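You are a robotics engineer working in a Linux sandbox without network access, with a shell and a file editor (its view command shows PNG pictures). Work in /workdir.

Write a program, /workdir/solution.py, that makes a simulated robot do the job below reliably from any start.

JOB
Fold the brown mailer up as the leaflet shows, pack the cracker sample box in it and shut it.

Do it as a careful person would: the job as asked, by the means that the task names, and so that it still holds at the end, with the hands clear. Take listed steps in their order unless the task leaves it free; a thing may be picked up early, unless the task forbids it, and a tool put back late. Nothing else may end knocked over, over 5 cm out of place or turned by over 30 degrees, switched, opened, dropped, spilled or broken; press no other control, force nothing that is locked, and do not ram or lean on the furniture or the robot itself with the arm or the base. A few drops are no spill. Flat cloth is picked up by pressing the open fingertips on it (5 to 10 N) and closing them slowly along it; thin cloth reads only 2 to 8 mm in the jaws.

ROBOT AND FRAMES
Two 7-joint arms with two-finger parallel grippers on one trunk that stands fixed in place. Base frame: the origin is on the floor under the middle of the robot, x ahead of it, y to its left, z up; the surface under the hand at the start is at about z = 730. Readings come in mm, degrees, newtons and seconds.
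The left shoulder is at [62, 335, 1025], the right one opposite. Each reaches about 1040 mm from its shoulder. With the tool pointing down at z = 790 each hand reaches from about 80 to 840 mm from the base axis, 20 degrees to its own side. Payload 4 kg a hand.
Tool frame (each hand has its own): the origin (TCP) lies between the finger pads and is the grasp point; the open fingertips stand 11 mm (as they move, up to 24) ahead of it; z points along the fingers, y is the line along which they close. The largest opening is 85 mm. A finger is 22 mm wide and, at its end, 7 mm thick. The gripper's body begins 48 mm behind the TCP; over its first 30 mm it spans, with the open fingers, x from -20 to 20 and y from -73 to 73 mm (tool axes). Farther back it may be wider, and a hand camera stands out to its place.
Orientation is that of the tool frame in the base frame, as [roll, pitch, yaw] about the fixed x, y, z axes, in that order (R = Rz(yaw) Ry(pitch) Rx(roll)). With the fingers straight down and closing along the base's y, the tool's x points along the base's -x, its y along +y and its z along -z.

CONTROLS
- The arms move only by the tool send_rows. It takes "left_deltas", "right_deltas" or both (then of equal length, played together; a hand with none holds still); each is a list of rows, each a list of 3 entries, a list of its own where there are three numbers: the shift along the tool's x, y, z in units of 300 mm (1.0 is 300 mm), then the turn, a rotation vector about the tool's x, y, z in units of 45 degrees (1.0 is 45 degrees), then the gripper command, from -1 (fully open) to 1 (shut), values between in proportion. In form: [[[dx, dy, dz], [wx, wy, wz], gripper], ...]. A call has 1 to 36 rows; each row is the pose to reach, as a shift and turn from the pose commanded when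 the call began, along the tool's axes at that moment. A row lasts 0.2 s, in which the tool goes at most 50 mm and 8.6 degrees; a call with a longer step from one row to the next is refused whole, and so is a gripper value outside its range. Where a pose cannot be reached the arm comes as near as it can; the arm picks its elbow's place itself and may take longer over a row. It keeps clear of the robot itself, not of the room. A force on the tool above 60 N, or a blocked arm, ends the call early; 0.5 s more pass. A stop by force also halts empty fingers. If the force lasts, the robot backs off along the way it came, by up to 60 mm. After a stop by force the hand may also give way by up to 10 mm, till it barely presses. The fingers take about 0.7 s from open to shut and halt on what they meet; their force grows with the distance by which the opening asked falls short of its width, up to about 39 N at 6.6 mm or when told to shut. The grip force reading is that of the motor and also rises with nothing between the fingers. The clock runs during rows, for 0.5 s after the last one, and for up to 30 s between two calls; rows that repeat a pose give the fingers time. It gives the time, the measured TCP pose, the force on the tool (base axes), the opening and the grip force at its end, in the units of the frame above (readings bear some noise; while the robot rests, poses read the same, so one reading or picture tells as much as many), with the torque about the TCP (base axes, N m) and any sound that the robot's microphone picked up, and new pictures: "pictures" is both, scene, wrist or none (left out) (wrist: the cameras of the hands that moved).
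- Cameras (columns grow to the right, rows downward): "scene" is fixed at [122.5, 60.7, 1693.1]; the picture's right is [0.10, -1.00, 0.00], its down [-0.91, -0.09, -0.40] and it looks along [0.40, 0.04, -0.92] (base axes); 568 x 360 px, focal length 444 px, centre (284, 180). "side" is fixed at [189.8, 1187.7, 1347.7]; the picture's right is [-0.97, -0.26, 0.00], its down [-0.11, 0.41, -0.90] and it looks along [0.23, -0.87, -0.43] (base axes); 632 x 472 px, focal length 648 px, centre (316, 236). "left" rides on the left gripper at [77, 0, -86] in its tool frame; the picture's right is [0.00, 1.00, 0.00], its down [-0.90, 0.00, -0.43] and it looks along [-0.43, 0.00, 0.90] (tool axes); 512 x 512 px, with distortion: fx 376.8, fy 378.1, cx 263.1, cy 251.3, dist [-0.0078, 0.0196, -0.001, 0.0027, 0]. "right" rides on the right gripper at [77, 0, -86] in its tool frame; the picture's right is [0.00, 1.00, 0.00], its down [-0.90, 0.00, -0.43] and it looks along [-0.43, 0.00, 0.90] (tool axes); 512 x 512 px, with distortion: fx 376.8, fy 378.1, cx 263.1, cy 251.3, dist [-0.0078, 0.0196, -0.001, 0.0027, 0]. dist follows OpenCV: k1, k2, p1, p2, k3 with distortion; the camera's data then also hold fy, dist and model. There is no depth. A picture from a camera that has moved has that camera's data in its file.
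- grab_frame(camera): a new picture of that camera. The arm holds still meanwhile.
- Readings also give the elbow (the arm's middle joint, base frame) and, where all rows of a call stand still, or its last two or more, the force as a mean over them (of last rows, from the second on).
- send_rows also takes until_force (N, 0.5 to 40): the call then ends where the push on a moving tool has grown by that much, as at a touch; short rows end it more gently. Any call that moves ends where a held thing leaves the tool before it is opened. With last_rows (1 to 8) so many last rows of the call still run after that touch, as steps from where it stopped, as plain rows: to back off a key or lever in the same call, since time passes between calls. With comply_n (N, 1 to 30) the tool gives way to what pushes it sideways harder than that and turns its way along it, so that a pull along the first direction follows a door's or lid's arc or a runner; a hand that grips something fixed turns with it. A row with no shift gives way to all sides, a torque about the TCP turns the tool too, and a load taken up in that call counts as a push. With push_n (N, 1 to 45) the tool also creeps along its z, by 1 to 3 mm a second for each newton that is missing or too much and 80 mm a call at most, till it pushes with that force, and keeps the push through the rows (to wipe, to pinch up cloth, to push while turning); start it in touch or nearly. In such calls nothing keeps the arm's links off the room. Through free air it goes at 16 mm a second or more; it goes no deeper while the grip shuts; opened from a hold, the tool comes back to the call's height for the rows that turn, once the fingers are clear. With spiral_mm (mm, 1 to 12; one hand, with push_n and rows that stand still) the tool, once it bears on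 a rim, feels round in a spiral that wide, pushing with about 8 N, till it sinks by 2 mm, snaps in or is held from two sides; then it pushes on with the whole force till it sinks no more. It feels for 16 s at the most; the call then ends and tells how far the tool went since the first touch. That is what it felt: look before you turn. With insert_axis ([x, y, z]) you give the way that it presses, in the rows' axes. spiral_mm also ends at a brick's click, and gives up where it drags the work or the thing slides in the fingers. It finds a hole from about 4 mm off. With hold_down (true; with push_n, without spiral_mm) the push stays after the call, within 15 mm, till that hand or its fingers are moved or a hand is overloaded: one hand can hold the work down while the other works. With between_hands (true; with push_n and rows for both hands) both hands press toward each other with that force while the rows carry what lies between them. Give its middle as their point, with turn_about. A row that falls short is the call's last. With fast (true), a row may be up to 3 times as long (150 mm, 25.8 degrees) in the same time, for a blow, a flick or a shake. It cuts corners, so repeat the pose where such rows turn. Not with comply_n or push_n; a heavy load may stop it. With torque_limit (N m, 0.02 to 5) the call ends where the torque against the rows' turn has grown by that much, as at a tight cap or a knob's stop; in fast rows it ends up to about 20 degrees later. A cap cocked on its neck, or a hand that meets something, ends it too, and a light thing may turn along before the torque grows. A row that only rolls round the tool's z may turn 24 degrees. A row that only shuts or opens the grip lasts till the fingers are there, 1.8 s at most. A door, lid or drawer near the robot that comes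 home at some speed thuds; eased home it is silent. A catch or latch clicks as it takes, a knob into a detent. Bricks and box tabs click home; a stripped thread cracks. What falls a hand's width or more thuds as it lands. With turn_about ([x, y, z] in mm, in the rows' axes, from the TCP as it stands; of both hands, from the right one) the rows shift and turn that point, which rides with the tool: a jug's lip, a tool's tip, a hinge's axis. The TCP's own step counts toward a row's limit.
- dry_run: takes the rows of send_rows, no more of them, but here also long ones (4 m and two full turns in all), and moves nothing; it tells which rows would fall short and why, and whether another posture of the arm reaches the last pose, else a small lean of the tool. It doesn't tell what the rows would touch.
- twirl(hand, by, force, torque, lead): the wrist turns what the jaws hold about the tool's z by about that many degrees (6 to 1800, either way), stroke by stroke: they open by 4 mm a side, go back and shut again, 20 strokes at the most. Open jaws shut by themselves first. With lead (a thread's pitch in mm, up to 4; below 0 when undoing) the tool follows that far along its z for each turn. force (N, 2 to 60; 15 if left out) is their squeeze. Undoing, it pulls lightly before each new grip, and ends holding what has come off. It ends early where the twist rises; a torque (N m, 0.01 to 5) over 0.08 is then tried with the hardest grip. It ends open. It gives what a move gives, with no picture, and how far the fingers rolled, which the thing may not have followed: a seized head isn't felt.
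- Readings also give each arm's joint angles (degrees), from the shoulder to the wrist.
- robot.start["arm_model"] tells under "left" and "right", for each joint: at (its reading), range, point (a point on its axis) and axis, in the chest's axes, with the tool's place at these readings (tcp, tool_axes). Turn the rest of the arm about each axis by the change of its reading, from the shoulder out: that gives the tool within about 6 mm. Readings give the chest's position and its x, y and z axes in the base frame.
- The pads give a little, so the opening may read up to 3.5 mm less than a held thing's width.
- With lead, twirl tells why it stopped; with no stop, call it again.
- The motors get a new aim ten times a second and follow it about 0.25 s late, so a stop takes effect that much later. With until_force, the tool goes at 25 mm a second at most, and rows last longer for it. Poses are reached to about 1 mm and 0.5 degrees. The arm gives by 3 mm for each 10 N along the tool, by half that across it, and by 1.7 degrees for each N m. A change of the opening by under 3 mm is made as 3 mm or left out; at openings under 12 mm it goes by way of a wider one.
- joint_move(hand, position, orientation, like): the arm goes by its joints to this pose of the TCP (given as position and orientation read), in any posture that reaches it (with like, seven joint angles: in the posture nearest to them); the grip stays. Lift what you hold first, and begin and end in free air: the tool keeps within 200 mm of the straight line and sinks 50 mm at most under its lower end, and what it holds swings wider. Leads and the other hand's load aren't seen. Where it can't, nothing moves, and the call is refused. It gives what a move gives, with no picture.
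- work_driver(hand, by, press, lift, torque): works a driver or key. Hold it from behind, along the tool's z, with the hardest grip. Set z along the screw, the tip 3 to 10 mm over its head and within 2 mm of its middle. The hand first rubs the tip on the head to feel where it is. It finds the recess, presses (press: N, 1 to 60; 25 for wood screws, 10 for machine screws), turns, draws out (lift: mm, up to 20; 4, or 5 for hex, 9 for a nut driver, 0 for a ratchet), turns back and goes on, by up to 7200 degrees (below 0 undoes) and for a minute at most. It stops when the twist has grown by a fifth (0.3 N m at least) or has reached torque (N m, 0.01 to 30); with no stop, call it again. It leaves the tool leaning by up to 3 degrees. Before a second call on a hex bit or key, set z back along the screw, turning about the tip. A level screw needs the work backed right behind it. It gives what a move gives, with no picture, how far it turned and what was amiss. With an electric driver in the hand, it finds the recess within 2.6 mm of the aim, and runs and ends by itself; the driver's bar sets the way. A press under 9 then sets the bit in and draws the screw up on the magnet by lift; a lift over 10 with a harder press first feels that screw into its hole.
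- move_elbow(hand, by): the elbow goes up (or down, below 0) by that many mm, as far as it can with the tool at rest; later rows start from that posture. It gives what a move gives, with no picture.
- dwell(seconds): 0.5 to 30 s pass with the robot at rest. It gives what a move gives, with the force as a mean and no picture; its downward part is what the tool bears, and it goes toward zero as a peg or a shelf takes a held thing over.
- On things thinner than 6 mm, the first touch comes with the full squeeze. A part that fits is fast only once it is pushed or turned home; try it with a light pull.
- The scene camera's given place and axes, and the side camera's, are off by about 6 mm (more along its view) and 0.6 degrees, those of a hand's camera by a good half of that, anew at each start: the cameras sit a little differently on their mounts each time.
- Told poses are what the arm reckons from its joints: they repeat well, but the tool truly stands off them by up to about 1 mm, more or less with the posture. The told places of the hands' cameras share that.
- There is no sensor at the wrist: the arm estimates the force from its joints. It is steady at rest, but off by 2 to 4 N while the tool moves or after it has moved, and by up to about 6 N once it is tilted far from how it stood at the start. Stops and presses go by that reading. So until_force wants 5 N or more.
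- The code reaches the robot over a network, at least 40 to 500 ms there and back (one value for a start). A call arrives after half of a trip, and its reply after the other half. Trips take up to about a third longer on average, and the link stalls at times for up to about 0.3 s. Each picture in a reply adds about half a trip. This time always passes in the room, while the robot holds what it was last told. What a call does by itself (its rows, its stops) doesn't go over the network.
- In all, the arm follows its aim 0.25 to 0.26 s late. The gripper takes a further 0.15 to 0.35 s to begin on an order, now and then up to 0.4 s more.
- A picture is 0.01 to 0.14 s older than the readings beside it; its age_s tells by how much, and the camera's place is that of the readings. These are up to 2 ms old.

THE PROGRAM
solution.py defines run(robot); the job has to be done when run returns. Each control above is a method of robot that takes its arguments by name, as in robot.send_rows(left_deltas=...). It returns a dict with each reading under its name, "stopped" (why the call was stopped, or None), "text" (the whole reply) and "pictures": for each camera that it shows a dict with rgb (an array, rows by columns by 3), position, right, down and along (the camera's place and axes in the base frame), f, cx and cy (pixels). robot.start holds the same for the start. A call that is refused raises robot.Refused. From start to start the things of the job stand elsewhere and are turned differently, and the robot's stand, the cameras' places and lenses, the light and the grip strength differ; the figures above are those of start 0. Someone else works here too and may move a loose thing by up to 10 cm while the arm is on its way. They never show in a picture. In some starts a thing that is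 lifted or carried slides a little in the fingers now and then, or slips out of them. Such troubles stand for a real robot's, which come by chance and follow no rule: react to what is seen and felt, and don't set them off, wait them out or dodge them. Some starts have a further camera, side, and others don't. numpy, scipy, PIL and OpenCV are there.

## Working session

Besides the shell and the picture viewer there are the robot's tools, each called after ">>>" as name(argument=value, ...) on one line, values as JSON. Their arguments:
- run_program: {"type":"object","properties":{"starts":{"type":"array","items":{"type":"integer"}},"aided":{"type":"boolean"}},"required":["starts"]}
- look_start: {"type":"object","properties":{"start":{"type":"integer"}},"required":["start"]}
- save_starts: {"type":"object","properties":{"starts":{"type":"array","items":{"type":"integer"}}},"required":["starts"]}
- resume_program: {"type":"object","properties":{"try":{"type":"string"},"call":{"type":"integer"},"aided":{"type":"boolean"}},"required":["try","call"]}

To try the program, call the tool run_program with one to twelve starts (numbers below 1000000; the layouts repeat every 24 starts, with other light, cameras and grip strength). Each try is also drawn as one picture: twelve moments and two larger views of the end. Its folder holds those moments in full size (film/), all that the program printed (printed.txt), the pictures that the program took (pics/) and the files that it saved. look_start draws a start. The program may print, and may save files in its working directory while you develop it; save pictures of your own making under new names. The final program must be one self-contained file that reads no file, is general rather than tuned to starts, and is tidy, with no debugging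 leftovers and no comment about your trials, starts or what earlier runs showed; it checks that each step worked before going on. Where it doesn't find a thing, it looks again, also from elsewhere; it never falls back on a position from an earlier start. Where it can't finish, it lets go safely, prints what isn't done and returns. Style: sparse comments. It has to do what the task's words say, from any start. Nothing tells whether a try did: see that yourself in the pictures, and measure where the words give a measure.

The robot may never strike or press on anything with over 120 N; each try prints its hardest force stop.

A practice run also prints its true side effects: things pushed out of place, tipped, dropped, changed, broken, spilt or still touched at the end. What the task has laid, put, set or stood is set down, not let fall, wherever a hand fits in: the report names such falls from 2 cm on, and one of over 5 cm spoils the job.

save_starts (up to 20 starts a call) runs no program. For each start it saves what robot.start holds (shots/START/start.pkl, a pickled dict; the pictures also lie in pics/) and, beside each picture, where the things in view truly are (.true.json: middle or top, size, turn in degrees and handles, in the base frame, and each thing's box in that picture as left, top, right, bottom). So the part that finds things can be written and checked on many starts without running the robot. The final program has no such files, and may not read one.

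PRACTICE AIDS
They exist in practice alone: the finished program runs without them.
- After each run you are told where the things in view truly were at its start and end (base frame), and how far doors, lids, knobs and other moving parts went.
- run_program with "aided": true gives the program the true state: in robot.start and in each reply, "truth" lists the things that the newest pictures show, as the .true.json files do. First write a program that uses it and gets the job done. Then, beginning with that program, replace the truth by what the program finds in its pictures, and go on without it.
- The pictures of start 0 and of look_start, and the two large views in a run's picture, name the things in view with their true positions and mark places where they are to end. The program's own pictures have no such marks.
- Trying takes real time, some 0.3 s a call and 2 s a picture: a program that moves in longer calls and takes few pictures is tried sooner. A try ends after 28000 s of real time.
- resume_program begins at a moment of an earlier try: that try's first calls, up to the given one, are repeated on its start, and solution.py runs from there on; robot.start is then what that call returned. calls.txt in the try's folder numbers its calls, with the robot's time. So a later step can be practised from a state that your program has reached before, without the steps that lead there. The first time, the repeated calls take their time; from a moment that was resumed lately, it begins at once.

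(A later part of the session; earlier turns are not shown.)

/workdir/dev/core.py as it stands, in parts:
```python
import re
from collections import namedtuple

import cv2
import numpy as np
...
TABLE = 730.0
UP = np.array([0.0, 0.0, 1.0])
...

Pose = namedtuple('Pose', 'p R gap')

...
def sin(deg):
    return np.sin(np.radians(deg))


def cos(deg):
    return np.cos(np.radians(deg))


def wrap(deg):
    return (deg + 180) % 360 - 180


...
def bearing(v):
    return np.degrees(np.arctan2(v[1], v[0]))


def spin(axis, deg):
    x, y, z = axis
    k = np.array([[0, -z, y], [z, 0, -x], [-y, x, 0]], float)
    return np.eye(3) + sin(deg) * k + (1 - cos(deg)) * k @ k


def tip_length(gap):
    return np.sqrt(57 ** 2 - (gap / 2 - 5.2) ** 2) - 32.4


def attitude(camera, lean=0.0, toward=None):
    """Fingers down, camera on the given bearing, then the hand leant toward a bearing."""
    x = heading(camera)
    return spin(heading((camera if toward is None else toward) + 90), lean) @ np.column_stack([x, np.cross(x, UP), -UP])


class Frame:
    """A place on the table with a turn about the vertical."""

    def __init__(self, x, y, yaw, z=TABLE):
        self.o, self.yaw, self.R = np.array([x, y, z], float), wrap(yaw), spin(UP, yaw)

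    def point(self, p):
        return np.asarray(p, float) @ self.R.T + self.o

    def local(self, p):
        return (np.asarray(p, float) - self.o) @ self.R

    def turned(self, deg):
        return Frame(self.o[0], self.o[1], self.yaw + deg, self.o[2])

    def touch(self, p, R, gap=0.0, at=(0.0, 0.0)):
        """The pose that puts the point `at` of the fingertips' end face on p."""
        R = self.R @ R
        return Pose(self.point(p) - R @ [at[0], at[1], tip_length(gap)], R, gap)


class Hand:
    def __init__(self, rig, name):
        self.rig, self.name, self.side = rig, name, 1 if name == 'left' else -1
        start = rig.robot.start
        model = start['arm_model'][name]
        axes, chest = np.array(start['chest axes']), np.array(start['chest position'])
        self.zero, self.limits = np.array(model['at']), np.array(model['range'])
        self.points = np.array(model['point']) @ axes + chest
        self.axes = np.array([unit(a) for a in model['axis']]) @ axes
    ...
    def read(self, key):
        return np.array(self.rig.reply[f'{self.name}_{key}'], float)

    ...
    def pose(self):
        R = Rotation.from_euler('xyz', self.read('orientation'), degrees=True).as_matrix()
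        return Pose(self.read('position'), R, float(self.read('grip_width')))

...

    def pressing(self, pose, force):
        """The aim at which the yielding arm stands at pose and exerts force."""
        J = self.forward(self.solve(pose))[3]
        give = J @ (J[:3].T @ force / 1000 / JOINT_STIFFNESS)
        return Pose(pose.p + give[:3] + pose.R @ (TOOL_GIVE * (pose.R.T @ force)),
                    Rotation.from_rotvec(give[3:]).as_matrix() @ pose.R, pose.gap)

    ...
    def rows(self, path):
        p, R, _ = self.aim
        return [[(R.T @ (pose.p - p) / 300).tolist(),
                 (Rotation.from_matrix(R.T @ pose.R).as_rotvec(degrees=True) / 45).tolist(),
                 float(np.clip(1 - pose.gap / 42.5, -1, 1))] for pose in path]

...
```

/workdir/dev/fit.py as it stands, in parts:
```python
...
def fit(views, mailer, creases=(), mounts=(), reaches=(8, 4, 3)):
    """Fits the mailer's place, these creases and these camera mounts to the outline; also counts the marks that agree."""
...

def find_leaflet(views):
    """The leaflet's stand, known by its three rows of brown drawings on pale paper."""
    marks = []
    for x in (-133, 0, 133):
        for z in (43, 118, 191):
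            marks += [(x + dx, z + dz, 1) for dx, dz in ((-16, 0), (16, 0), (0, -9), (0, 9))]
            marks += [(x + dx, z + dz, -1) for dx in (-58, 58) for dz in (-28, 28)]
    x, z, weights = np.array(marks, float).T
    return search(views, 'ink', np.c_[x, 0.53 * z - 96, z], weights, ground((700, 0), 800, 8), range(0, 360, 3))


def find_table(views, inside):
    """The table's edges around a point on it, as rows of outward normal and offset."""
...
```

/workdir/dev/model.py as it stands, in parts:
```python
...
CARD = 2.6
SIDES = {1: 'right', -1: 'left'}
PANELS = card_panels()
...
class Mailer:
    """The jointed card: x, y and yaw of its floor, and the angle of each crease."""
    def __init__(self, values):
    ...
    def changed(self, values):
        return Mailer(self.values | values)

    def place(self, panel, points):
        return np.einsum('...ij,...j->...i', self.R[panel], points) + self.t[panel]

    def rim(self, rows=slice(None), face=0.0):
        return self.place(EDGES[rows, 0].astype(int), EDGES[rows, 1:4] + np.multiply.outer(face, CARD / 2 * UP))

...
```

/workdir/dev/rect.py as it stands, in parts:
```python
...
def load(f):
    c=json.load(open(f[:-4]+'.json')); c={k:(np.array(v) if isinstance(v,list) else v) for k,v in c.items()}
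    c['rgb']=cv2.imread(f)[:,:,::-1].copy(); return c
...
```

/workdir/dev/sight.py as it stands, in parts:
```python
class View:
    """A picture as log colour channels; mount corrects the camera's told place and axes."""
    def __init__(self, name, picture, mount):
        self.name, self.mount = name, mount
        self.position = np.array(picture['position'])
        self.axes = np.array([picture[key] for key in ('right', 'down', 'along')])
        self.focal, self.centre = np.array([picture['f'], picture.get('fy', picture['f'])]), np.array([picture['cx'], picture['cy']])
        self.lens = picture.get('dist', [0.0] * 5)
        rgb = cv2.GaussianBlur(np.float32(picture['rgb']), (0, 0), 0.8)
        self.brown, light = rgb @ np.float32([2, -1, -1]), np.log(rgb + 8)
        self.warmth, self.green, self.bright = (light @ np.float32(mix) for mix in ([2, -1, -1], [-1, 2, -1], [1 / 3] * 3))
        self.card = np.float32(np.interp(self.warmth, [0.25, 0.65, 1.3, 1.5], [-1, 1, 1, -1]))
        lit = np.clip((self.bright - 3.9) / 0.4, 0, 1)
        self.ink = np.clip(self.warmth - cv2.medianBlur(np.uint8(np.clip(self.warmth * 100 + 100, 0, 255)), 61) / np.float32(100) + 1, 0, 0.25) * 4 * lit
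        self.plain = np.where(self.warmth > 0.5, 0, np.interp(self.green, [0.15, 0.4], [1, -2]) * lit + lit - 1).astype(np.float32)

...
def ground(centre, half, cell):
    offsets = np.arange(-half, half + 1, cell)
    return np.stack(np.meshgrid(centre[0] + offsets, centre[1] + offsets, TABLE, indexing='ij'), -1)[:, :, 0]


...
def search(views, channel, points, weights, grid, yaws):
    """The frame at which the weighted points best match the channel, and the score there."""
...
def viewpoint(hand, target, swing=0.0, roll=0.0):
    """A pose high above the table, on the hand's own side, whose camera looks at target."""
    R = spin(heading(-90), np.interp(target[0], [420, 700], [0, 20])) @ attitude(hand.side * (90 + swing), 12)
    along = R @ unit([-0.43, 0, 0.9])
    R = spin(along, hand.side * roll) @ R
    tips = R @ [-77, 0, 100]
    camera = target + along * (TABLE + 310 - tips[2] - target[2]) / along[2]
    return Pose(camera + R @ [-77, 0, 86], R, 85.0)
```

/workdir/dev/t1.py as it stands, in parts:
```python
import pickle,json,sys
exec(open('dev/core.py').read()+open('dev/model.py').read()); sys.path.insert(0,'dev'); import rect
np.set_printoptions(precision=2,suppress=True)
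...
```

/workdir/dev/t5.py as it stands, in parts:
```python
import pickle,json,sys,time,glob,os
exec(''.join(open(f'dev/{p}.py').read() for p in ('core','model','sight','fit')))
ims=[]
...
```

View /workdir/v/a.png

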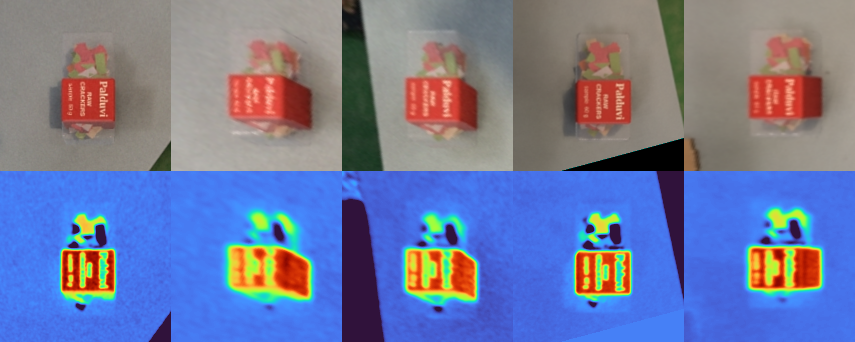

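```bash
cd /workdir && python3 - <<'EOF'
s=open('dev/core.py').read()
s=s.replace("Pose = namedtuple('Pose', 'p R gap')","Pose = namedtuple('Pose', 'p R gap force', defaults=[None])")
s=s.replace("p, R, _ = self.aim\n","p, R = self.aim[:2]\n")
i=s.index("    def turned(self, deg)"); j=s.index("class Hand:")
s=s[:i]+'''    def carry(self, pose):
        return Pose(self.point(pose.p), self.R @ pose.R, pose.gap, None if pose.force is None else self.R @ pose.force)


'''+s[j:]
s=s.replace('''class Frame:
''','''def tip(p, R, gap=0.0, at=(0.0, 0.0), force=None):
    """The pose that puts the point `at` of the fingertips' end face on p."""
    return Pose(np.asarray(p, float) - R @ [at[0], at[1], tip_length(gap)], R, gap, force)


class Frame:
''')
s=s.replace('''    def __init__(self, x, y, yaw, z=TABLE):
        self.o, self.yaw, self.R = np.array([x, y, z], float), wrap(yaw), spin(UP, yaw)
''','''    def __init__(self, x, y, yaw):
        self.o, self.yaw, self.R = np.array([x, y, TABLE]), wrap(yaw), spin(UP, yaw)
        self.spot = np.array([x, y, self.yaw])
''')
s=s.replace('''    def pressing(self, pose, force):
        """The aim at which the yielding arm stands at pose and exerts force."""
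''','''    def pressing(self, pose):
        """The aim at which the yielding arm stands at pose and exerts its force."""
        force = pose.force
        if force is None:
            return pose
''')
open('dev/core.py','w').write(s)
s=open('dev/sight.py').read()
s=s.replace("        lit = np.clip","        self.red = np.float32(np.interp(-self.green, [0.1, 0.5], [0, 1]))\n        lit = np.clip")
s=s.replace("spin(along, hand.side * roll)","spin(along, -hand.side * roll)")
open('dev/sight.py','w').write(s)
s=open('dev/fit.py').read()
s=s.replace('''    return search(views, 'ink', np.c_[x, 0.53 * z - 96, z], weights, ground((700, 0), 800, 8), range(0, 360, 3))
''','''    return find(views, 'ink', np.c_[x, 0.53 * z - 96, z], weights, ground((700, 0), 800, 8))


def find_crackers(views, centre, half):
    """The clear box, known by its off-centre red label and the pink crackers beside that."""
    marks = [(x, y, 28, 1) for x in (-4, 6, 15, 24, 34) for y in (-24, -12, 0, 12, 24)]
    marks += [(x, y, 12, 1) for x in (-2, 15, 32) for y in (-27, 27)]
    marks += [(x, y, 20, 1) for x in (-38, -30, -22) for y in (-10, 0, 10)]
    marks += [(x, y, 28, -1) for x in (-4, 6, 15, 24, 34) for y in (-31, 31)]
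    marks += [(x, y, 28, -1) for x in (-11, 41) for y in (-24, -18, 18, 24)]
    marks += [(x, y, 20, -1) for x in (-30, 15, 60) for y in (-52, 52)] + [(x, y, 20, -1) for x in (-68, 62) for y in (-10, 0, 10)]
    marks = np.array(marks, float)
    return find(views, 'red', marks[:, :3], marks[:, 3], ground(centre, half, 5))
''')
s=s.replace('''def find_leaflet''','''def find(views, channel, points, weights, grid):
    frame, _ = search(views, channel, points, weights, grid, range(0, 360, 5))
    return search(views, channel, points, weights, ground(frame.o, 1.5 * np.abs(points[:, :2]).max(), 2), frame.yaw + np.arange(-6, 7))


def find_leaflet''')
open('dev/fit.py','w').write(s)
EOF
cat > dev/skills.py <<'EOF'


# Each fold is a list of moves for a working and a holding hand, in the frame of the mailer's floor:
# x to its right, y toward the lid, z above the table. The creases spring back, so all are bent far past square.
WORK, HOLD = 0, 1
RIGHT = np.array([1.0, 0.0, 0.0])
Move = namedtuple('Move', 'role poses step wait expect')


def work(*poses, step=25, wait=0.0, expect=None):
    return Move(WORK, poses, step, wait, expect)


def hold(*poses, step=25, wait=0.0, expect=None):
    return Move(HOLD, poses, step, wait, expect)


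def flipped(moves, *roles):
    """The same moves with these hands rolled by half a turn."""
    return [move._replace(poses=[pose._replace(R=pose.R * [-1, -1, 1]) for pose in move.poses]) if move.role in roles else move
            for move in moves]


def tool(back, camera):
    return np.column_stack([camera, np.cross(camera, back), -back])


def lid_axes(mailer=None, rise=None):
    """Hinge of the lid, the way along it and its inward normal."""
    back = 90 if mailer is None else mailer['back']
    rise = 180 - back - mailer['lid'] if rise is None else rise
    return np.array([0, 61.4 + 52.7 * cos(back), 54]), np.array([0, -cos(rise), sin(rise)]), np.array([0, -sin(rise), -cos(rise)])


def floor_held(moves, x, y, toward, lean, gap, force):
    def at(z, push=None):
        return tip([x, y, z], attitude(toward, lean), gap, (11, 0), push)

    return [hold(at(75)), hold(at(12), step=35), hold(at(CARD), at(CARD, -force * UP), step=8), *moves, hold(at(10), at(75))]


def front_held(moves, s):
    def at(z, gap):
        return tip([s * 38, -61.4, z], attitude(90 - 90 * s, 35), gap)

    return [hold(at(80, 30)), hold(at(34, 30)), hold(at(34, 0), expect='card'), *moves, hold(at(34, 30)), hold(at(80, 30))]


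def fold_front(mailer, effort):
    def edge(angle, push, down=0):
        return tip([0, -61.4 - 53 * cos(angle), 53 * sin(angle) + low], R, 40, lead, push * np.array([0, cos(angle), -sin(angle)]) - down * UP)

    def face(angle, push):
        return tip([0, -61.4 - 40 * cos(angle) - 1.3 * sin(angle), 1.3 + 40 * sin(angle) - 1.3 * cos(angle)], R, 40, lead,
                   push * np.array([0, sin(angle), cos(angle)]))

    R, lead, push = attitude(-90, -3), (-11, 0), 23 * effort
    for low, down in ((0, 8), (0.8, 0)):
        moves = [work(tip([0, -125, 40], R, 40, lead))]
        if mailer['front'] < 25:
            moves += [work(tip([0, -123, 5], R, 40, lead), tip([0, -120, low], R, 40, lead, -down / 2 * UP), step=10),
                      work(edge(0, push - 2, down), step=6, wait=0.2),
                      work(*[edge(a, push) for a in (4, 8, 14, 20, 26, 32)], *[edge(a, 18) for a in (40, 48, 56, 64)], step=7)]
        else:
            moves += [work(tip([0, -120, 12], R, 40, lead))]
        moves += [work(face(55, 0), face(70, 6), face(90, 8), face(110, 8), face(130, 10), face(142, 16), face(153, 22), step=12, wait=4),
                  work(face(130, 0), face(100, 0), face(60, 0), tip([0, -100, 75], R, 40, lead))]
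        yield floor_held(moves, 0, 45, 90, 40, 30, 40 * effort)
        for toward in (0, 180):
            for roles in ((), (WORK,), (HOLD,), (WORK, HOLD)):
                yield flipped(floor_held(moves, 0, 38, toward, 45, 30, 40 * effort), *roles)


def fold_back(mailer, effort):
    def edge(curl, push, down=0):
        angles, lengths = curl * np.array([0.25, 1.25, 1.35]), np.array([52.7, 120, 48])
        return tip([0, 61.4 + lengths @ cos(angles), lengths @ sin(angles)], R, 40, lead,
                   -push * np.array([0, cos(angles[2]), sin(angles[2])]) - down * UP)

    def fork(out, rise, gap, lean=52, hinge=114.1, pull=0):
        way = np.array([0, cos(rise), sin(rise)])
        return tip([0, hinge, 1.3] + out * way, attitude(camera, lean, 90), gap, force=pull * way)

    def under(y, z, force=None):
        return tip([0, y, z], attitude(camera, 38, 90), 0, (0, 10 * cos(camera)), force)

    def face(angle, push):
        return under(61.4 + 38 * cos(angle) + 1.3 * sin(angle), 1.3 + 38 * sin(angle) - 1.3 * cos(angle), push * np.array([0, -sin(angle), cos(angle)]))

    R, lead, push = attitude(90, -3), (-11, 0), 16 * effort
    for camera in (0, 180):
        moves = []
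        if mailer['back'] < 25:
            if mailer['lid'] < 12:
                moves += [work(tip([0, 292, 40], R, 40, lead)),
                          work(tip([0, 290, 5], R, 40, lead), tip([0, 287, 0], R, 40, lead, -4 * UP), step=10),
                          work(edge(0, push, 8), edge(0, push, 8), *[edge(a, push) for a in (1.5, 3, 6, 10)], step=8),
                          work(*[edge(a, 12) for a in (20, 30, 40, 48)], step=20, wait=1),
                          work(tip([0, 250, 165], R, 40, lead), fork(205, 30, 85), step=45)]
            moves += [work(fork(205, 30, 85), fork(148, 27, 85)),
                      work(fork(140, 30, 40), fork(134, 32, 0), step=5, wait=1, expect='card'),
                      work(*[fork(186.7, a, 0, 87 - a, 61.4, 7) for a in range(35, 96, 10)], step=20, wait=1),
                      work(*[fork(186.7, a, 0, 87 - a, 61.4) for a in (85, 75, 65, 58)], step=35),
                      work(fork(186.7, 58, 0, 29, 61.4)._replace(gap=50)),
                      work(fork(240, 56, 50, 34, 61.4), fork(260, 40, 0, 38, 61.4), step=45)]
        moves += [work(under(260, 80), under(230, 28), under(130, 28), step=45),
                  work(*[face(a, np.interp(a, [90, 110, 140, 153], [4, 10, 17, 26])) for a in (50, 70, 90, 110, 125, 140, 153)], step=9, wait=5),
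                  work(face(110, 0), face(80, 0), under(160, 40), under(260, 60))]
        yield floor_held(moves, 0, -25, -90, 15, 85, 32 * effort)


def fold_ears(mailer, effort, s):
    def behind(angle, end, z=20):
        return tip([s * (95 + 35 * cos(angle) + 15 * sin(angle)), end * (65 - 35 * sin(angle) + 15 * cos(angle)), z], R)

    out = 90 - 90 * s
    R, moves = attitude(out, 25, out - 30 * s), []
    for end, name in ((-1, 'front'), (1, 'back')):
        angle = mailer[f'{SIDES[s]} {name} ear']
        if angle < 50:
            moves += [work(tip([s * 185, end * 115, 75 if not moves else 20], R), tip([s * 185, end * 115, 20], R), tip([s * 128, end * 112, 20], R), step=40)]
        else:
            moves += [work(tip([s * 165, end * 60, 75 if not moves else 20], R), tip([s * 165, end * 60, 20], R), step=40)]
        moves += [work(*[behind(a, end) for a in (-20, 10, 40, 70, 95, 120, 135, 153) if a > min(angle, 80) - 45], step=18, wait=3),
                  work(behind(120, end), behind(90, end), behind(60, end), tip([s * 185, end * 20, 20], R), step=45)]
    moves += [work(tip([s * 185, 20, 75], R), step=45)]
    for roles in ((), (WORK,), (HOLD,)):
        yield flipped(floor_held(moves, -s * 20, 0, 180 - out, 25, 30, 25), *roles)


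def fold_side(mailer, effort, s):
    def leant(outward, forward=0):
        return spin([0, s, 0], outward) @ attitude(90, forward, -90)

    def outside(x, z, force=None):
        return tip([s * x, 0, z], leant(5), 45, (0, s * 22.5), force)

    def edge(angle, push, down=0):
        return outside(151.3 + 58.2 * cos(angle), 58.2 * sin(angle), -push * np.array([s * cos(angle), 0, sin(angle)]) - down * UP)

    def near(x, z, gap, forward=0):
        return tip([s * x, 25, z], leant(40, forward), gap, (-11, -s * gap / 2))

    def far(z, gap, outward, forward):
        return tip([s * 100, 25, z], leant(outward, forward), gap, (-11, s * gap / 2))

    def astride(z, gap, down=0):
        return tip([s * 95, 25, z], leant(0, 52), gap, (-11, 0), -down * UP)

    side, push, moves = SIDES[s], 21 * effort, []
    if mailer.frame.local(mailer.corners(f'{side} inner'))[:, 2].max() < 22:
        moves += [work(outside(222, 40)),
                  work(outside(219, 5), outside(216, 0, -4 * UP), step=10),
                  work(edge(0, push, 8), edge(0, push, 8), *[edge(a, push) for a in (4, 8, 14, 22, 30, 40, 50, 60, 70)], step=8, wait=1),
                  work(outside(228, 45), near(226, 16, 0), step=45)]
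    moves += [work(near(226, 16, 0), near(192, 16, 0), near(178, 52, 0), near(152, 74, 0), near(130, 80, 0), step=15),
              work(near(112, 65, 44), near(98, 65, 44, 5), near(86, 65, 44, 10), step=10),
              work(near(74, 62, 44, 15), near(66, 59, 44, 20), step=10)]
    moves += [work(far(*shape), step=5, wait=0.2) for shape in ((33, 44, 27, 35), (34, 40, 14, 45), (34, 33, 0, 52), (26, 24, 0, 52), (18, 15, 0, 52))]
    moves += [work(astride(17, 8), wait=1),
              work(*[astride(11, 8, force) for force in (10, 20, 25, 30, 35, 40, 45)], step=2, wait=0.6, expect='click'),
              work(astride(14, 8)), work(astride(14, 8)._replace(gap=30)), work(astride(80, 30))]
    for roles in ((), (HOLD,)):
        yield flipped(floor_held(moves, s * 5, 0, 90 + 90 * s, 25, 30, 36 * effort), *roles)


def fold_wing(mailer, effort, s):
    def pinch(angle, gap, back=0):
        out = s * RIGHT * cos(angle) + inward * sin(angle)
        away = cos(50) * up + sin(50) * out
        return tip(hinge + 87 * s * RIGHT + 84 * up + 32 * out + back * away, tool(away, sin(50) * up - cos(50) * out), gap)

    def fork(x, gap, behind=3):
        return tip(hinge + x * s * RIGHT + 76 * up + (gap / 2 - behind) * inward,
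                   tool(cos(70) * up + sin(70) * s * RIGHT, sin(70) * up - cos(70) * s * RIGHT), gap)

    (hinge, up, inward), start, moves = lid_axes(mailer), mailer[f'{SIDES[s]} wing'], []
    if start < 50:
        moves += [work(pinch(start, 60, 45), pinch(start, 60)), work(pinch(start, 0), wait=0.6, expect='card'),
                  work(*[pinch(a, 0) for a in np.linspace(start, 108, 15)], wait=2),
                  work(*[pinch(a, 0) for a in np.linspace(100, 62, 6)]),
                  work(pinch(62, 0)._replace(gap=30)), work(pinch(62, 30, 60), fork(165, 30, 12))]
    moves += [work(fork(150, 30, 12), fork(110, 30, 10), fork(98, 40, 9), fork(88, 44, 8), fork(78, 42, 7), step=10),
              work(fork(72, 36), fork(64, 28), step=8), work(fork(61, 18, 2), fork(60, 11, 1.3), step=4, wait=4),
              work(fork(66, 30), fork(80, 44), fork(110, 44), fork(150, 44), step=10)]
    for roles in ((), (HOLD,)):
        yield flipped(front_held(moves, -s), *roles)


def fold_tuck(mailer, effort):
    def pinch(angle, gap, back=0):
        out = up * cos(angle) + inward * sin(angle)
        return tip(hinge + 40 * s * RIGHT + 120 * up + (28 + back) * out,
                   tool(cos(50) * out + sin(50) * s * RIGHT, sin(50) * out - cos(50) * s * RIGHT), gap)

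    (hinge, up, inward), start = lid_axes(mailer), mailer['tuck']
    for s in SIDES:
        moves = [work(pinch(start, 60, 45), pinch(start, 60)), work(pinch(start, 0), wait=0.6, expect='card'),
                 work(*[pinch(a, 0) for a in np.linspace(start, 100, 14)], wait=3),
                 work(*[pinch(a, 0) for a in np.linspace(92, 60, 5)]),
                 work(pinch(60, 0)._replace(gap=30)), work(pinch(60, 30, 50))]
        for roles in ((), (HOLD,)):
            yield flipped(front_held(moves, -s), *roles)


def shut_lid(mailer, effort):
    def fork(gap, back=0, down=0):
        return tip([30 * cos(camera), -57.4 - back * sin(50), 41.4 + back * cos(50)], attitude(camera, 50, -90), gap, force=-down * UP)

    def lid(rise, along, lean):
        hinge, up, inward = lid_axes(rise=rise)
        return tip(hinge + along * up - 1.3 * inward, attitude(0, lean, 90), 85, (0, 49 if rise > lean else 42.5))

    def behind(y, z):
        return tip([0, y, z], attitude(0), 85, (0, 49))

    def push(y, z):
        return tip([0, y, z], attitude(-90, 8), 50, (-11, 0))

    for camera in (0, 180):
        moves = [hold(fork(50, 60)), work(behind(185, 130)), hold(fork(50)), hold(fork(16), wait=0.4), hold(fork(16, 0, 6)),
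                 work(behind(120, 135), lid(100, 98, 0), lid(85, 95, 0), step=20),
                 work(lid(70, 90, 10), lid(60, 85, 20), lid(50, 80, 30), lid(45, 78, 35), lid(36, 76, 42), step=10, wait=4),
                 hold(fork(16)), hold(fork(40), wait=0.4), hold(fork(40, 70)), work(lid(32, 76, 39)),
                 hold(push(-125, 66), push(-95, 66)), hold(push(-85, 66), push(-75, 62), push(-55, 62), push(-55, 58), step=6),
                 work(*[lid(a, 78, a + 7) for a in (27, 22, 18, 15)], step=4), hold(push(-110, 75), step=45),
                 work(*[lid(a, 80, a + 7) for a in (8, 3, 0, -2, -4)], step=4, wait=3), work(lid(-4, 80, 3)._replace(p=lid(-4, 80, 3).p + 60 * UP), step=15)]
        yield moves
        yield flipped(moves, WORK)


def lay_in(mailer, effort):
    for camera in (0, 180):
        R = attitude(camera)
        yield [work(tip([0, 0, 78], R, 51)), work(tip([0, 0, 9], R, 51), step=15), work(tip([0, 0, 9], R, 51)._replace(gap=62)), work(tip([0, 0, 80], R, 62))]
EOF
python3 - <<'EOF'
s=open('/workdir/dev/model.py').read()
s=s.replace("    def rim(self","""    def corners(self, name):
        return self.place(list(PANELS).index(name), PANELS[name][3])

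    def rim(self""")
open('/workdir/dev/model.py','w').write(s)
EOF
cat > dev/hh.py <<'EOF'
import sys
exec(''.join(open(f'dev/{p}.py').read() for p in ('core','model','skills')))
from scipy.spatial import cKDTree
def cloud(pose):
    g=pose.gap; P=[]
    for d in np.arange(0,340,6.):
        y=min(73,g/2+np.interp(d,[0,6,38,46,89,108],[6.5,13,17,28,62,45])); x0=-11 if d<38 else -20; x1=-x0; B=[(x0,x1,y)]
        if d>=108: B=[(-53,100,15),(-38,38,38)]
        if d>=146: B=[(-37,78,46)]
        if d>=199: P+=[(52*cos(a),52*sin(a),d) for a in range(0,360,8)]; continue
        for x0,x1,y in B: P+=[(x,k*y,d) for x in np.linspace(x0,x1,20) for k in(1,-1)]+[(x,k*y,d) for x in (x0,x1) for k in np.linspace(-1,1,20)]
    P=np.array(P); P[:,2]=tip_length(g)-P[:,2]; return P@pose.R.T+pose.p
def check(name,gen):
    out=[]
    for moves in gen:
        at={r:next(m.poses[0] for m in moves if m.role==r) for r in (0,1)}; best=(999,)
        for i,m in enumerate(moves):
            T=cKDTree(cloud(at[1-m.role]))
            for p in m.poses: at[m.role]=p; c=cloud(p); d=T.query(c)[0]; best=min(best,(int(d.min()),i,int(c[d.argmin(),2])))
        out.append(best)
    print(name,out)
if __name__=='__main__':
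    M=Mailer(dict(x=0,y=0,yaw=0)); B=M.changed(dict(back=90,lid=-32))
    check('front',fold_front(M,1)); check('back',fold_back(M,1)); check('ears',fold_ears(M,1,1)); check('side',fold_side(M,1,1)); check('wing',fold_wing(B,1,1)); check('tuck',fold_tuck(B,1)); check('shut',shut_lid(B,1))
EOF
python3 dev/hh.py
```

```text
front [(44, 7, 126), (0, 7, 62), (0, 7, 62), (0, 7, 80), (0, 7, 62), (0, 7, 62), (0, 7, 62), (0, 7, 80), (0, 7, 62), (44, 7, 126), (0, 7, 62), (0, 7, 62), (0, 7, 80), (0, 7, 62), (0, 7, 62), (0, 7, 62), (0, 7, 80), (0, 7, 62)]
back [(3, 10, 267), (3, 10, 267)]
ears [(61, 7, 22), (32, 7, 151), (27, 7, 138)]
side [(6, 12, 78), (1, 11, 137)]
wing [(114, 5, 208), (79, 5, 222)]
tuck [(127, 5, 207), (81, 5, 207), (127, 5, 207), (81, 5, 207)]
shut [(19, 13, 164), (19, 13, 164), (19, 13, 164), (19, 13, 164)]
```

```bash
cd /workdir && python3 - <<'EOF'
s=open('dev/skills.py').read()
i=s.index('def fold_front'); j=s.index('def fold_back')
s=s[:i]+'''def fold_front(mailer, effort):
    def before(y, z, lean=-3, force=None, x=0):
        return tip([x, y, z], attitude(-90, lean), 40, (-11, 0), force)

    def edge(angle, push, down=0):
        return before(-61.4 - 53 * cos(angle), 53 * sin(angle) + low, force=push * np.array([0, cos(angle), -sin(angle)]) - down * UP)

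    def face(angle, push=0):
        return before(-61.4 - 40 * cos(angle) - 1.3 * sin(angle), 1.3 + 40 * sin(angle) - 1.3 * cos(angle), lean,
                      push * np.array([0, sin(angle), cos(angle)]), -18 * cos(toward))

    push = 23 * effort
    for (low, down), (toward, lean) in product(((0, 8), (0.8, 0)), ((90, 0), (0, 28), (180, 28))):
        moves = []
        if mailer['front'] < 22:
            moves += [work(before(-125, 40), before(-124, 12)), work(before(-123, 5), before(-120, low, force=-down / 2 * UP), step=8),
                      work(edge(0, push - 2, down), step=6, wait=0.2),
                      work(*[edge(a, push) for a in (4, 8, 14, 20, 26, 32)], *[edge(a, 18) for a in (40, 48, 56, 64, 70)], step=7, wait=0.6)]
        moves += [work(before(-125, 50), before(-122, 11, lean)),
                  work(before(-105, 13, lean), *[face(a, 8) for a in (50, 70, 90, 110, 130)], face(142, 16), face(153, 22), step=12, wait=4),
                  work(face(130), face(100), face(60), before(-105, 75, lean))]
        for roles in ((), (WORK,), (HOLD,), (WORK, HOLD)):
            yield flipped(floor_held(moves, 0, 40, toward, 45, 30, 40 * effort), *roles)


'''+s[j:]
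s=s.replace("fork(186.7, a, 0, 87 - a, 61.4, 7)","fork(186.7, a, 0, max(87 - a, -3), 61.4, 7)")
s=s.replace('''    for roles in ((), (HOLD,)):
        yield flipped(floor_held(moves, s * 5, 0, 90 + 90 * s, 25, 30, 36 * effort), *roles)''','''    yield floor_held(moves, 0, 0, 90 + 90 * s, 25, 30, 36 * effort)
    yield flipped(floor_held(moves, 0, 0, 90 + 90 * s, 35, 30, 36 * effort), HOLD)''')
open('dev/skills.py','w').write(s)
s=open('dev/core.py').read()
s=s.replace("from collections import namedtuple\n","from collections import namedtuple\nfrom itertools import product\n")
open('dev/core.py','w').write(s)
EOF
python3 dev/hh.py | head -4 | cut -c1-200
```

```text
front [(50, 8, 20), (9, 8, 128), (22, 8, 158), (0, 8, 140), (13, 8, 77), (13, 8, 77), (13, 8, 77), (9, 6, 170), (13, 8, 77), (13, 8, 77), (13, 8, 77), (9, 6, 170), (50, 8, 20), (9, 8, 128), (22, 8, 15
back [(11, 10, 273), (11, 10, 273)]
ears [(61, 7, 22), (32, 7, 151), (27, 7, 138)]
side [(10, 12, 78), (4, 19, 152)]
```

```bash
cd /workdir && python3 - <<'EOF'
s=open('dev/skills.py').read()
s=s.replace('''    for (low, down), (toward, lean) in product(((0, 8), (0.8, 0)), ((90, 0), (0, 28), (180, 28))):
        moves = []
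''','''    for (low, down), toward, roles in product(((0, 8), (0.8, 0)), (90, 0, 180), ((), (WORK,), (HOLD,), (WORK, HOLD))):
        moves, lean = [], 0 if toward == 90 and WORK not in roles else 28
''')
s=s.replace('''        for roles in ((), (WORK,), (HOLD,), (WORK, HOLD)):
            yield flipped(floor_held(moves, 0, 40''','''        yield flipped(floor_held(moves, 0, 40''')
s=s.replace("90 + 90 * s, 35, 30","90 + 90 * s, 42, 30")
open('dev/skills.py','w').write(s)
EOF
cat > dev/plan.py <<'EOF'


# Balls that cover a hand: x, y, distance behind the TCP, radius.
HAND_BALLS = np.array([[0, 0, -10, 22], [0, 25, 20, 28], [0, -25, 20, 28], [0, 46, 68, 32], [0, -46, 68, 32], [72, 0, 105, 34],
                       [-20, 0, 110, 40], [35, 0, 150, 56], [0, 0, 225, 60], [0, 0, 309, 75]], float)
UPPER_ARM, FOREARM, WRIST = 421.0, 314.0, 309.0
GRIPS = [tip([0, -61.4, 16], attitude(camera)) for camera in (0, 180)]
Plan = namedtuple('Plan', 'strain spot moves hands route')


def strain(value, fine, limit):
    """0 where the value is fine, 1 at its limit, and steeply more beyond."""
    return np.maximum((value - fine) / (limit - fine), 0) ** 3


def turned(spots, vectors):
    c, s = cos(spots[..., 2:]), sin(spots[..., 2:])
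    x, y, z = np.asarray(vectors).T
    return np.stack([c * x - s * y, s * x + c * y, z + 0 * c], -1)


def placed(spots, points):
    """Points of the mailer's frame as they stand at each spot (x, y, yaw)."""
    return turned(spots, points) + (spots * [1, 1, 0] + TABLE * UP)[..., None, :]


def between(a, b, count):
    change = b - a
    change[..., 2] = wrap(change[..., 2])
    return a[..., None, :] + np.linspace(0, 1, count)[:, None] * change[..., None, :]


def travel(a, b):
    return np.hypot(np.linalg.norm((b - a)[..., :2], axis=-1), 2 * wrap((b - a)[..., 2]))


def dot(a, b):
    return np.einsum('...i,...i', a, b)


def posture(hand, tcp, camera, fingers):
    """The strain on an arm with its elbow up over a run of poses, and points along its far end."""
    wrist = tcp - WRIST * fingers
    reach = np.linalg.norm(wrist - hand.shoulder, axis=-1, keepdims=True)
    out = (wrist - hand.shoulder) / reach
    across = np.cross(UP, out)
    across /= np.linalg.norm(across, axis=-1, keepdims=True)
    dip = np.clip((FOREARM ** 2 - UPPER_ARM ** 2 + reach ** 2) / (2 * reach * FOREARM), -1, 1)
    forearm = dip * out - np.sqrt(1 - dip ** 2) * np.cross(out, across)
    hinge = np.cross(forearm, fingers)
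    bend = np.degrees(np.arccos(np.clip(dot(forearm, fingers), -1, 1)))
    twist = np.degrees(np.arctan2(dot(np.cross(across, hinge), forearm), dot(across, hinge)))
    roll = np.degrees(np.unwrap(np.arctan2(dot(hinge, camera), dot(hinge, np.cross(camera, fingers)))))
    total = (strain(reach.max((-1, -2)), 620, 720) + strain(reach.min((-1, -2)), 350, 260) + strain(bend.max(-1), 90, 117)
             + strain(bend.min(-1), 30, -10) + strain(np.abs(twist).max(-1), 80, 180) + strain(np.abs(roll).max(-1), 120, 178)
             + strain(np.minimum(wrist[..., 0], tcp[..., 0]).min(-1), 260, 130))
    return total, (wrist + 150 * fingers, wrist, wrist - 160 * forearm)


def parked(hand):
    return tip([330, hand.side * 430, TABLE + 320], attitude(hand.side * 110, 15), 85)


class Room:
    """What is known of the table and the things on it, and where on it each fold can be made."""

    def __init__(self, hands, edges, leaflet, crackers):
        self.hands, self.edges, self.leaflet, self.crackers = hands, edges, leaflet, crackers

    def inland(self, points):
        return (self.edges[:, 3] - points @ self.edges[:, :3].T).min(-1)

    def off_leaflet(self, points):
        x, y, z = np.moveaxis(self.leaflet.local(points), -1, 0)
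        return np.maximum.reduce([np.abs(x) - 210, y - 96, z - 265, 0.47 * z - 0.88 * (y + 96)])

    def clearance(self, points):
        if self.crackers is None:
            return self.off_leaflet(points)
        return np.minimum(self.off_leaflet(points), (np.abs(self.crackers.local(points)) - [55, 27, 28]).max(-1))

    def crowding(self, mailer, spots):
        """The strain of having the mailer at these spots."""
        rim = placed(spots, mailer.frame.local(mailer.rim(slice(None, None, 7))))
        return (strain(self.clearance(rim).min(-1), 35, 8) + strain(self.inland(placed(spots, PANELS['floor'][3])).min(-1), 25, -10)
                + strain(self.inland(rim).min(-1), 0, -160))

    def reaching(self, hand, spots, poses):
        """The strain of going through these poses of the mailer's frame, for each run of spots."""
        def runs(values):
            return values.reshape(len(spots), -1, 3)

        p, R = np.array([pose.p for pose in poses]), np.array([pose.R for pose in poses])
        total, arm = posture(hand, runs(placed(spots, p)), runs(turned(spots, R[..., 0])), runs(turned(spots, R[..., 2])))
        near = total < 3
        balls = np.vstack([pose.p + (HAND_BALLS[:, :3] * [1, 1, -1]) @ pose.R.T for pose in poses])
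        room = self.clearance(placed(spots[near], balls)) - np.tile(HAND_BALLS[:, 3], len(poses))
        total[near] += strain(room.min((1, 2)), 40, 5)
        return total, arm

    def effort(self, spots, moves, hands):
        total, arms = 0, []
        for role, hand in enumerate(hands):
            poses = []
            for pose in (pose for move in moves if move.role == role for pose in move.poses):
                if not poses or np.linalg.norm(pose.p - poses[-1].p) + 200 * np.linalg.norm(pose.R - poses[-1].R) > 35:
                    poses.append(pose)
            if poses:
                cost, arm = self.reaching(hand, spots[:, None], poses)
            else:
                rest = parked(hand)
                cost, arm = 0, posture(hand, *(v[None, None] for v in (rest.p, rest.R[:, 0], rest.R[:, 2])))[1]
            total, arms = total + cost, arms + [np.concatenate(arm[1:], 1)]
        near = total < 3
        a, b = (np.broadcast_to(arm, (len(spots), *arm.shape[1:]))[near] for arm in arms)
        total[near] += strain(np.linalg.norm(a[:, :, None] - b[:, None], axis=-1).min((1, 2)), 200, 130)
        total[near] += strain(hands[0].side * (a[..., 1].mean(1) - b[..., 1].mean(1)), 280, 80)
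        soles = [pose.p + s * 30 * pose.R[:, 1] for move in moves for pose in move.poses for s in (1, -1)
                 if pose.p[2] < 24 and pose.force is not None and pose.force[2] < -3 and move.role == WORK]
        if soles:
            total += strain(self.inland(placed(spots, soles)).min(-1), 45, 10)
        return total

    def options(self, spots, variants, workers):
        """For each spot the least strain of any variant with any worker, and which that is."""
        ways = [(moves, (hand, *(other for other in self.hands if other is not hand))) for moves in variants for hand in workers]
        costs = np.array([self.effort(spots, *way) + 0.004 * k for k, way in enumerate(ways)])
        return costs.min(0), [ways[k] for k in costs.argmin(0)]

    def lattice(self, cell, turn):
        spots = np.array(list(product(range(250, 800, cell), range(-450, 500, cell), range(-180, 180, turn))), float)
        centres = spots * [1, 1, 0] + TABLE * UP
        return spots[(self.inland(centres) > 60) & (self.clearance(centres) > 80)]

    def route(self, mailer, goal):
        """The strain and the legs (hand, grip, spots) of sliding the mailer to goal by its front wall."""
        here = mailer.frame.spot
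        vias = np.vstack([between(here, goal, 5)[1:4], self.lattice(50, 20)])
        detour = (travel(here, vias) + travel(vias, goal) - travel(here, goal)) / 1000
        vias, detour = vias[np.argsort(detour)[:500]], np.sort(detour)[:500]
        legs = between(here, vias, 7), between(vias, goal, 7)
        whole = np.concatenate(legs, 1)
        base = detour + np.maximum(self.crowding(mailer, whole).max(1) - self.crowding(mailer, here), 0)
        grips = list(product(self.hands, GRIPS))
        both, first, second = (np.array([self.reaching(hand, run, [grip])[0] for hand, grip in grips]) for run in (whole, *legs))
        single, double = base + both.min(0), base + np.maximum(first.min(0), second.min(0)) + 0.3
        if single.min() <= double.min():
            k = single.argmin()
            return single[k], [(*grips[both[:, k].argmin()], [vias[k], goal])]
        k = double.argmin()
        return double[k], [(*grips[first[:, k].argmin()], [vias[k]]), (*grips[second[:, k].argmin()], [goal])]

    def plan(self, mailer, variants, later, workers, shunned=()):
        """Where and how to make a fold: as the mailer lies if that goes well, else at a spot that also suits the later ones."""
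        def shunning(spots):
            return sum(travel(spots, spot) < 30 for spot in shunned)

        here = mailer.frame.spot
        (cost,), (way,) = self.options(here[None], variants, workers)
        best = Plan(cost + shunning(here), here, *way, [])
        if best.strain < 0.35 or mailer['front'] < 60:
            return best
        spots = self.lattice(30, 10)
        crowding = self.crowding(mailer, spots) + shunning(spots)
        spots, crowding = spots[crowding < 1], crowding[crowding < 1]
        costs, ways = self.options(spots, variants, workers)
        short = np.argsort(costs + crowding + travel(here, spots) / 4000)[:400]
        rank, worst = (costs + crowding + travel(here, spots) / 4000)[short], 0
        for others in later:
            worst = np.maximum(worst, self.options(spots[short], others, self.hands)[0])
            rank += np.minimum(worst, 0.4) / 4
        for k in short[np.argsort(rank)[[0, 3, 8, 20, 50]]]:
            cost, route = self.route(mailer, spots[k])
            best = min(best, Plan(costs[k] + crowding[k] + cost ** 2 + 0.15, spots[k], *ways[k], route), key=lambda plan: plan.strain)
            if cost < 0.4:
                break
        return best
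EOF
cat > dev/t6.py <<'EOF'
import pickle,json,sys,time,glob,os
exec(''.join(open(f'dev/{p}.py').read() for p in ('core','model','sight','fit')))
np.set_printoptions(precision=0,suppress=True); out={}
for s in range(24):
    d=pickle.load(open(f'shots/{s}/start.pkl','rb')); T={x['name']:x for f in glob.glob(f'shots/{s}/pics/*.true.json') for x in json.load(open(f))['things']}
    V=[View(k,p,np.zeros(6)) for k,p in d['pictures'].items()]; m=T['brown mailer']; c=T['cracker sample box']
    F,sc=find_leaflet(V); E,h=find_table(V,np.array([*m['centre'][:2],TABLE])); C,cs=find_crackers(V,(500,0),600)
    print(s,F.spot,round(sc,2),[(round(wrap(bearing(e)-F.yaw)),round(e[3]-e[:3]@F.o)) for e in E],round(h),'crackers',C.o[:2]-c['centre'][:2],wrap(C.yaw-c['yaw']),round(cs,2))
    out[s]=(F.spot,E,[*m['centre'][:2],m['yaw']],[*c['centre'][:2],c['yaw']])
pickle.dump(out,open('dev/layouts.pkl','wb'))
EOF
python3 dev/t6.py
```

```text
0 [ 810.  -52. -104.] 0.28 [(-178, 333), (-88, 562), (2, 251)] 1036 crackers [-5. -1.] 4.0 0.3
1 [ 960.   76. -132.] 0.38 [(-86, 588), (4, 449)] 1122 crackers [0. 3.] -3.0 0.28
2 [970. 204. -79.] 0.41 [(-86, 590), (4, 300)] 1206 crackers [-3. -4.] -4.0 0.3
3 [ 826. -102. -123.] 0.39 [(-92, 858), (-2, 262)] 600 crackers [0. 4.] -1.0 0.23
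4 [ 904.  -26. -130.] 0.27 [(-177, 431), (-87, 569), (3, 441), (93, 127)] 1617 crackers [-7. -6.] 2.0 0.37
5 [ 682. -450. -154.] 0.31 [(-82, 534), (8, 232)] 1386 crackers [-59. 687.] -8.0 0.29
6 [800.  90. -94.] 0.32 [(-89, 579), (1, 359)] 1288 crackers [-2. -1.] 3.0 0.34
7 [ 748. -404. -149.] 0.37 [(-87, 578), (3, 300)] 1049 crackers [1. 0.] 2.0 0.34
8 [ 768. -464. -149.] 0.32 [(179, 547), (-91, 580), (-1, 357)] 1350 crackers [ 3. -3.] 1.0 0.37
9 [ 738. -434. -152.] 0.36 [(-88, 578), (2, 261)] 890 crackers [-11.  20.] -78.0 0.3
10 [ 870.  -84. -124.] 0.36 [(-89, 580), (1, 293), (91, -492)] 972 crackers [0. 1.] 1.0 0.38
11 [ 920.   10. -127.] 0.4 [(-93, 578), (-3, 393)] 718 crackers [4. 2.] 11.0 0.26
12 [ 970. -116. -130.] 0.37 [(-88, 605), (2, 380)] 891 crackers [3. 4.] 1.0 0.24
13 [ 698. -484. -147.] 0.34 [(-93, 599), (-3, 258)] 1074 crackers [-2. -3.] 2.0 0.27
14 [ 894.  -68. -121.] 0.39 [(-99, 578), (-9, 327)] 1132 crackers [ 2. -1.] 0.0 0.29
15 [ 828. -194. -138.] 0.34 [(-85, 521), (5, 334)] 804 crackers [ 0. -1.] 3.0 0.27
16 [944.  62. -77.] 0.41 [(-89, 592), (1, 267)] 1198 crackers [-3. -2.] 6.0 0.23
17 [ 818.  170. -100.] 0.32 [(-176, 305), (-86, 586), (4, 423)] 1285 crackers [-2. -3.] -1.0 0.27
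18 [ 814. -256. -128.] 0.34 [(-93, 592), (-3, 249)] 1186 crackers [-1. -1.] -2.0 0.29
19 [ 852. -122. -135.] 0.39 [(-172, 132), (-82, 537), (8, 292), (98, 159)] 1304 crackers [-1.  1.] 0.0 0.31
20 [ 796. -446. -150.] 0.37 [(-90, 581), (0, 343)] 1436 crackers [-2.  9.] -4.0 0.34
21 [ 884. -268. -127.] 0.37 [(-94, 613), (-4, 271)] 1034 crackers [13.  3.] -8.0 0.26
22 [ 904. -166. -130.] 0.41 [(-179, 591), (-89, 568), (1, 361)] 1214 crackers [-1.  0.] -5.0 0.3
23 [ 942.  -86. -127.] 0.39 [(-93, 598), (-3, 352)] 829 crackers [12. -5.] -86.0 0.24
```

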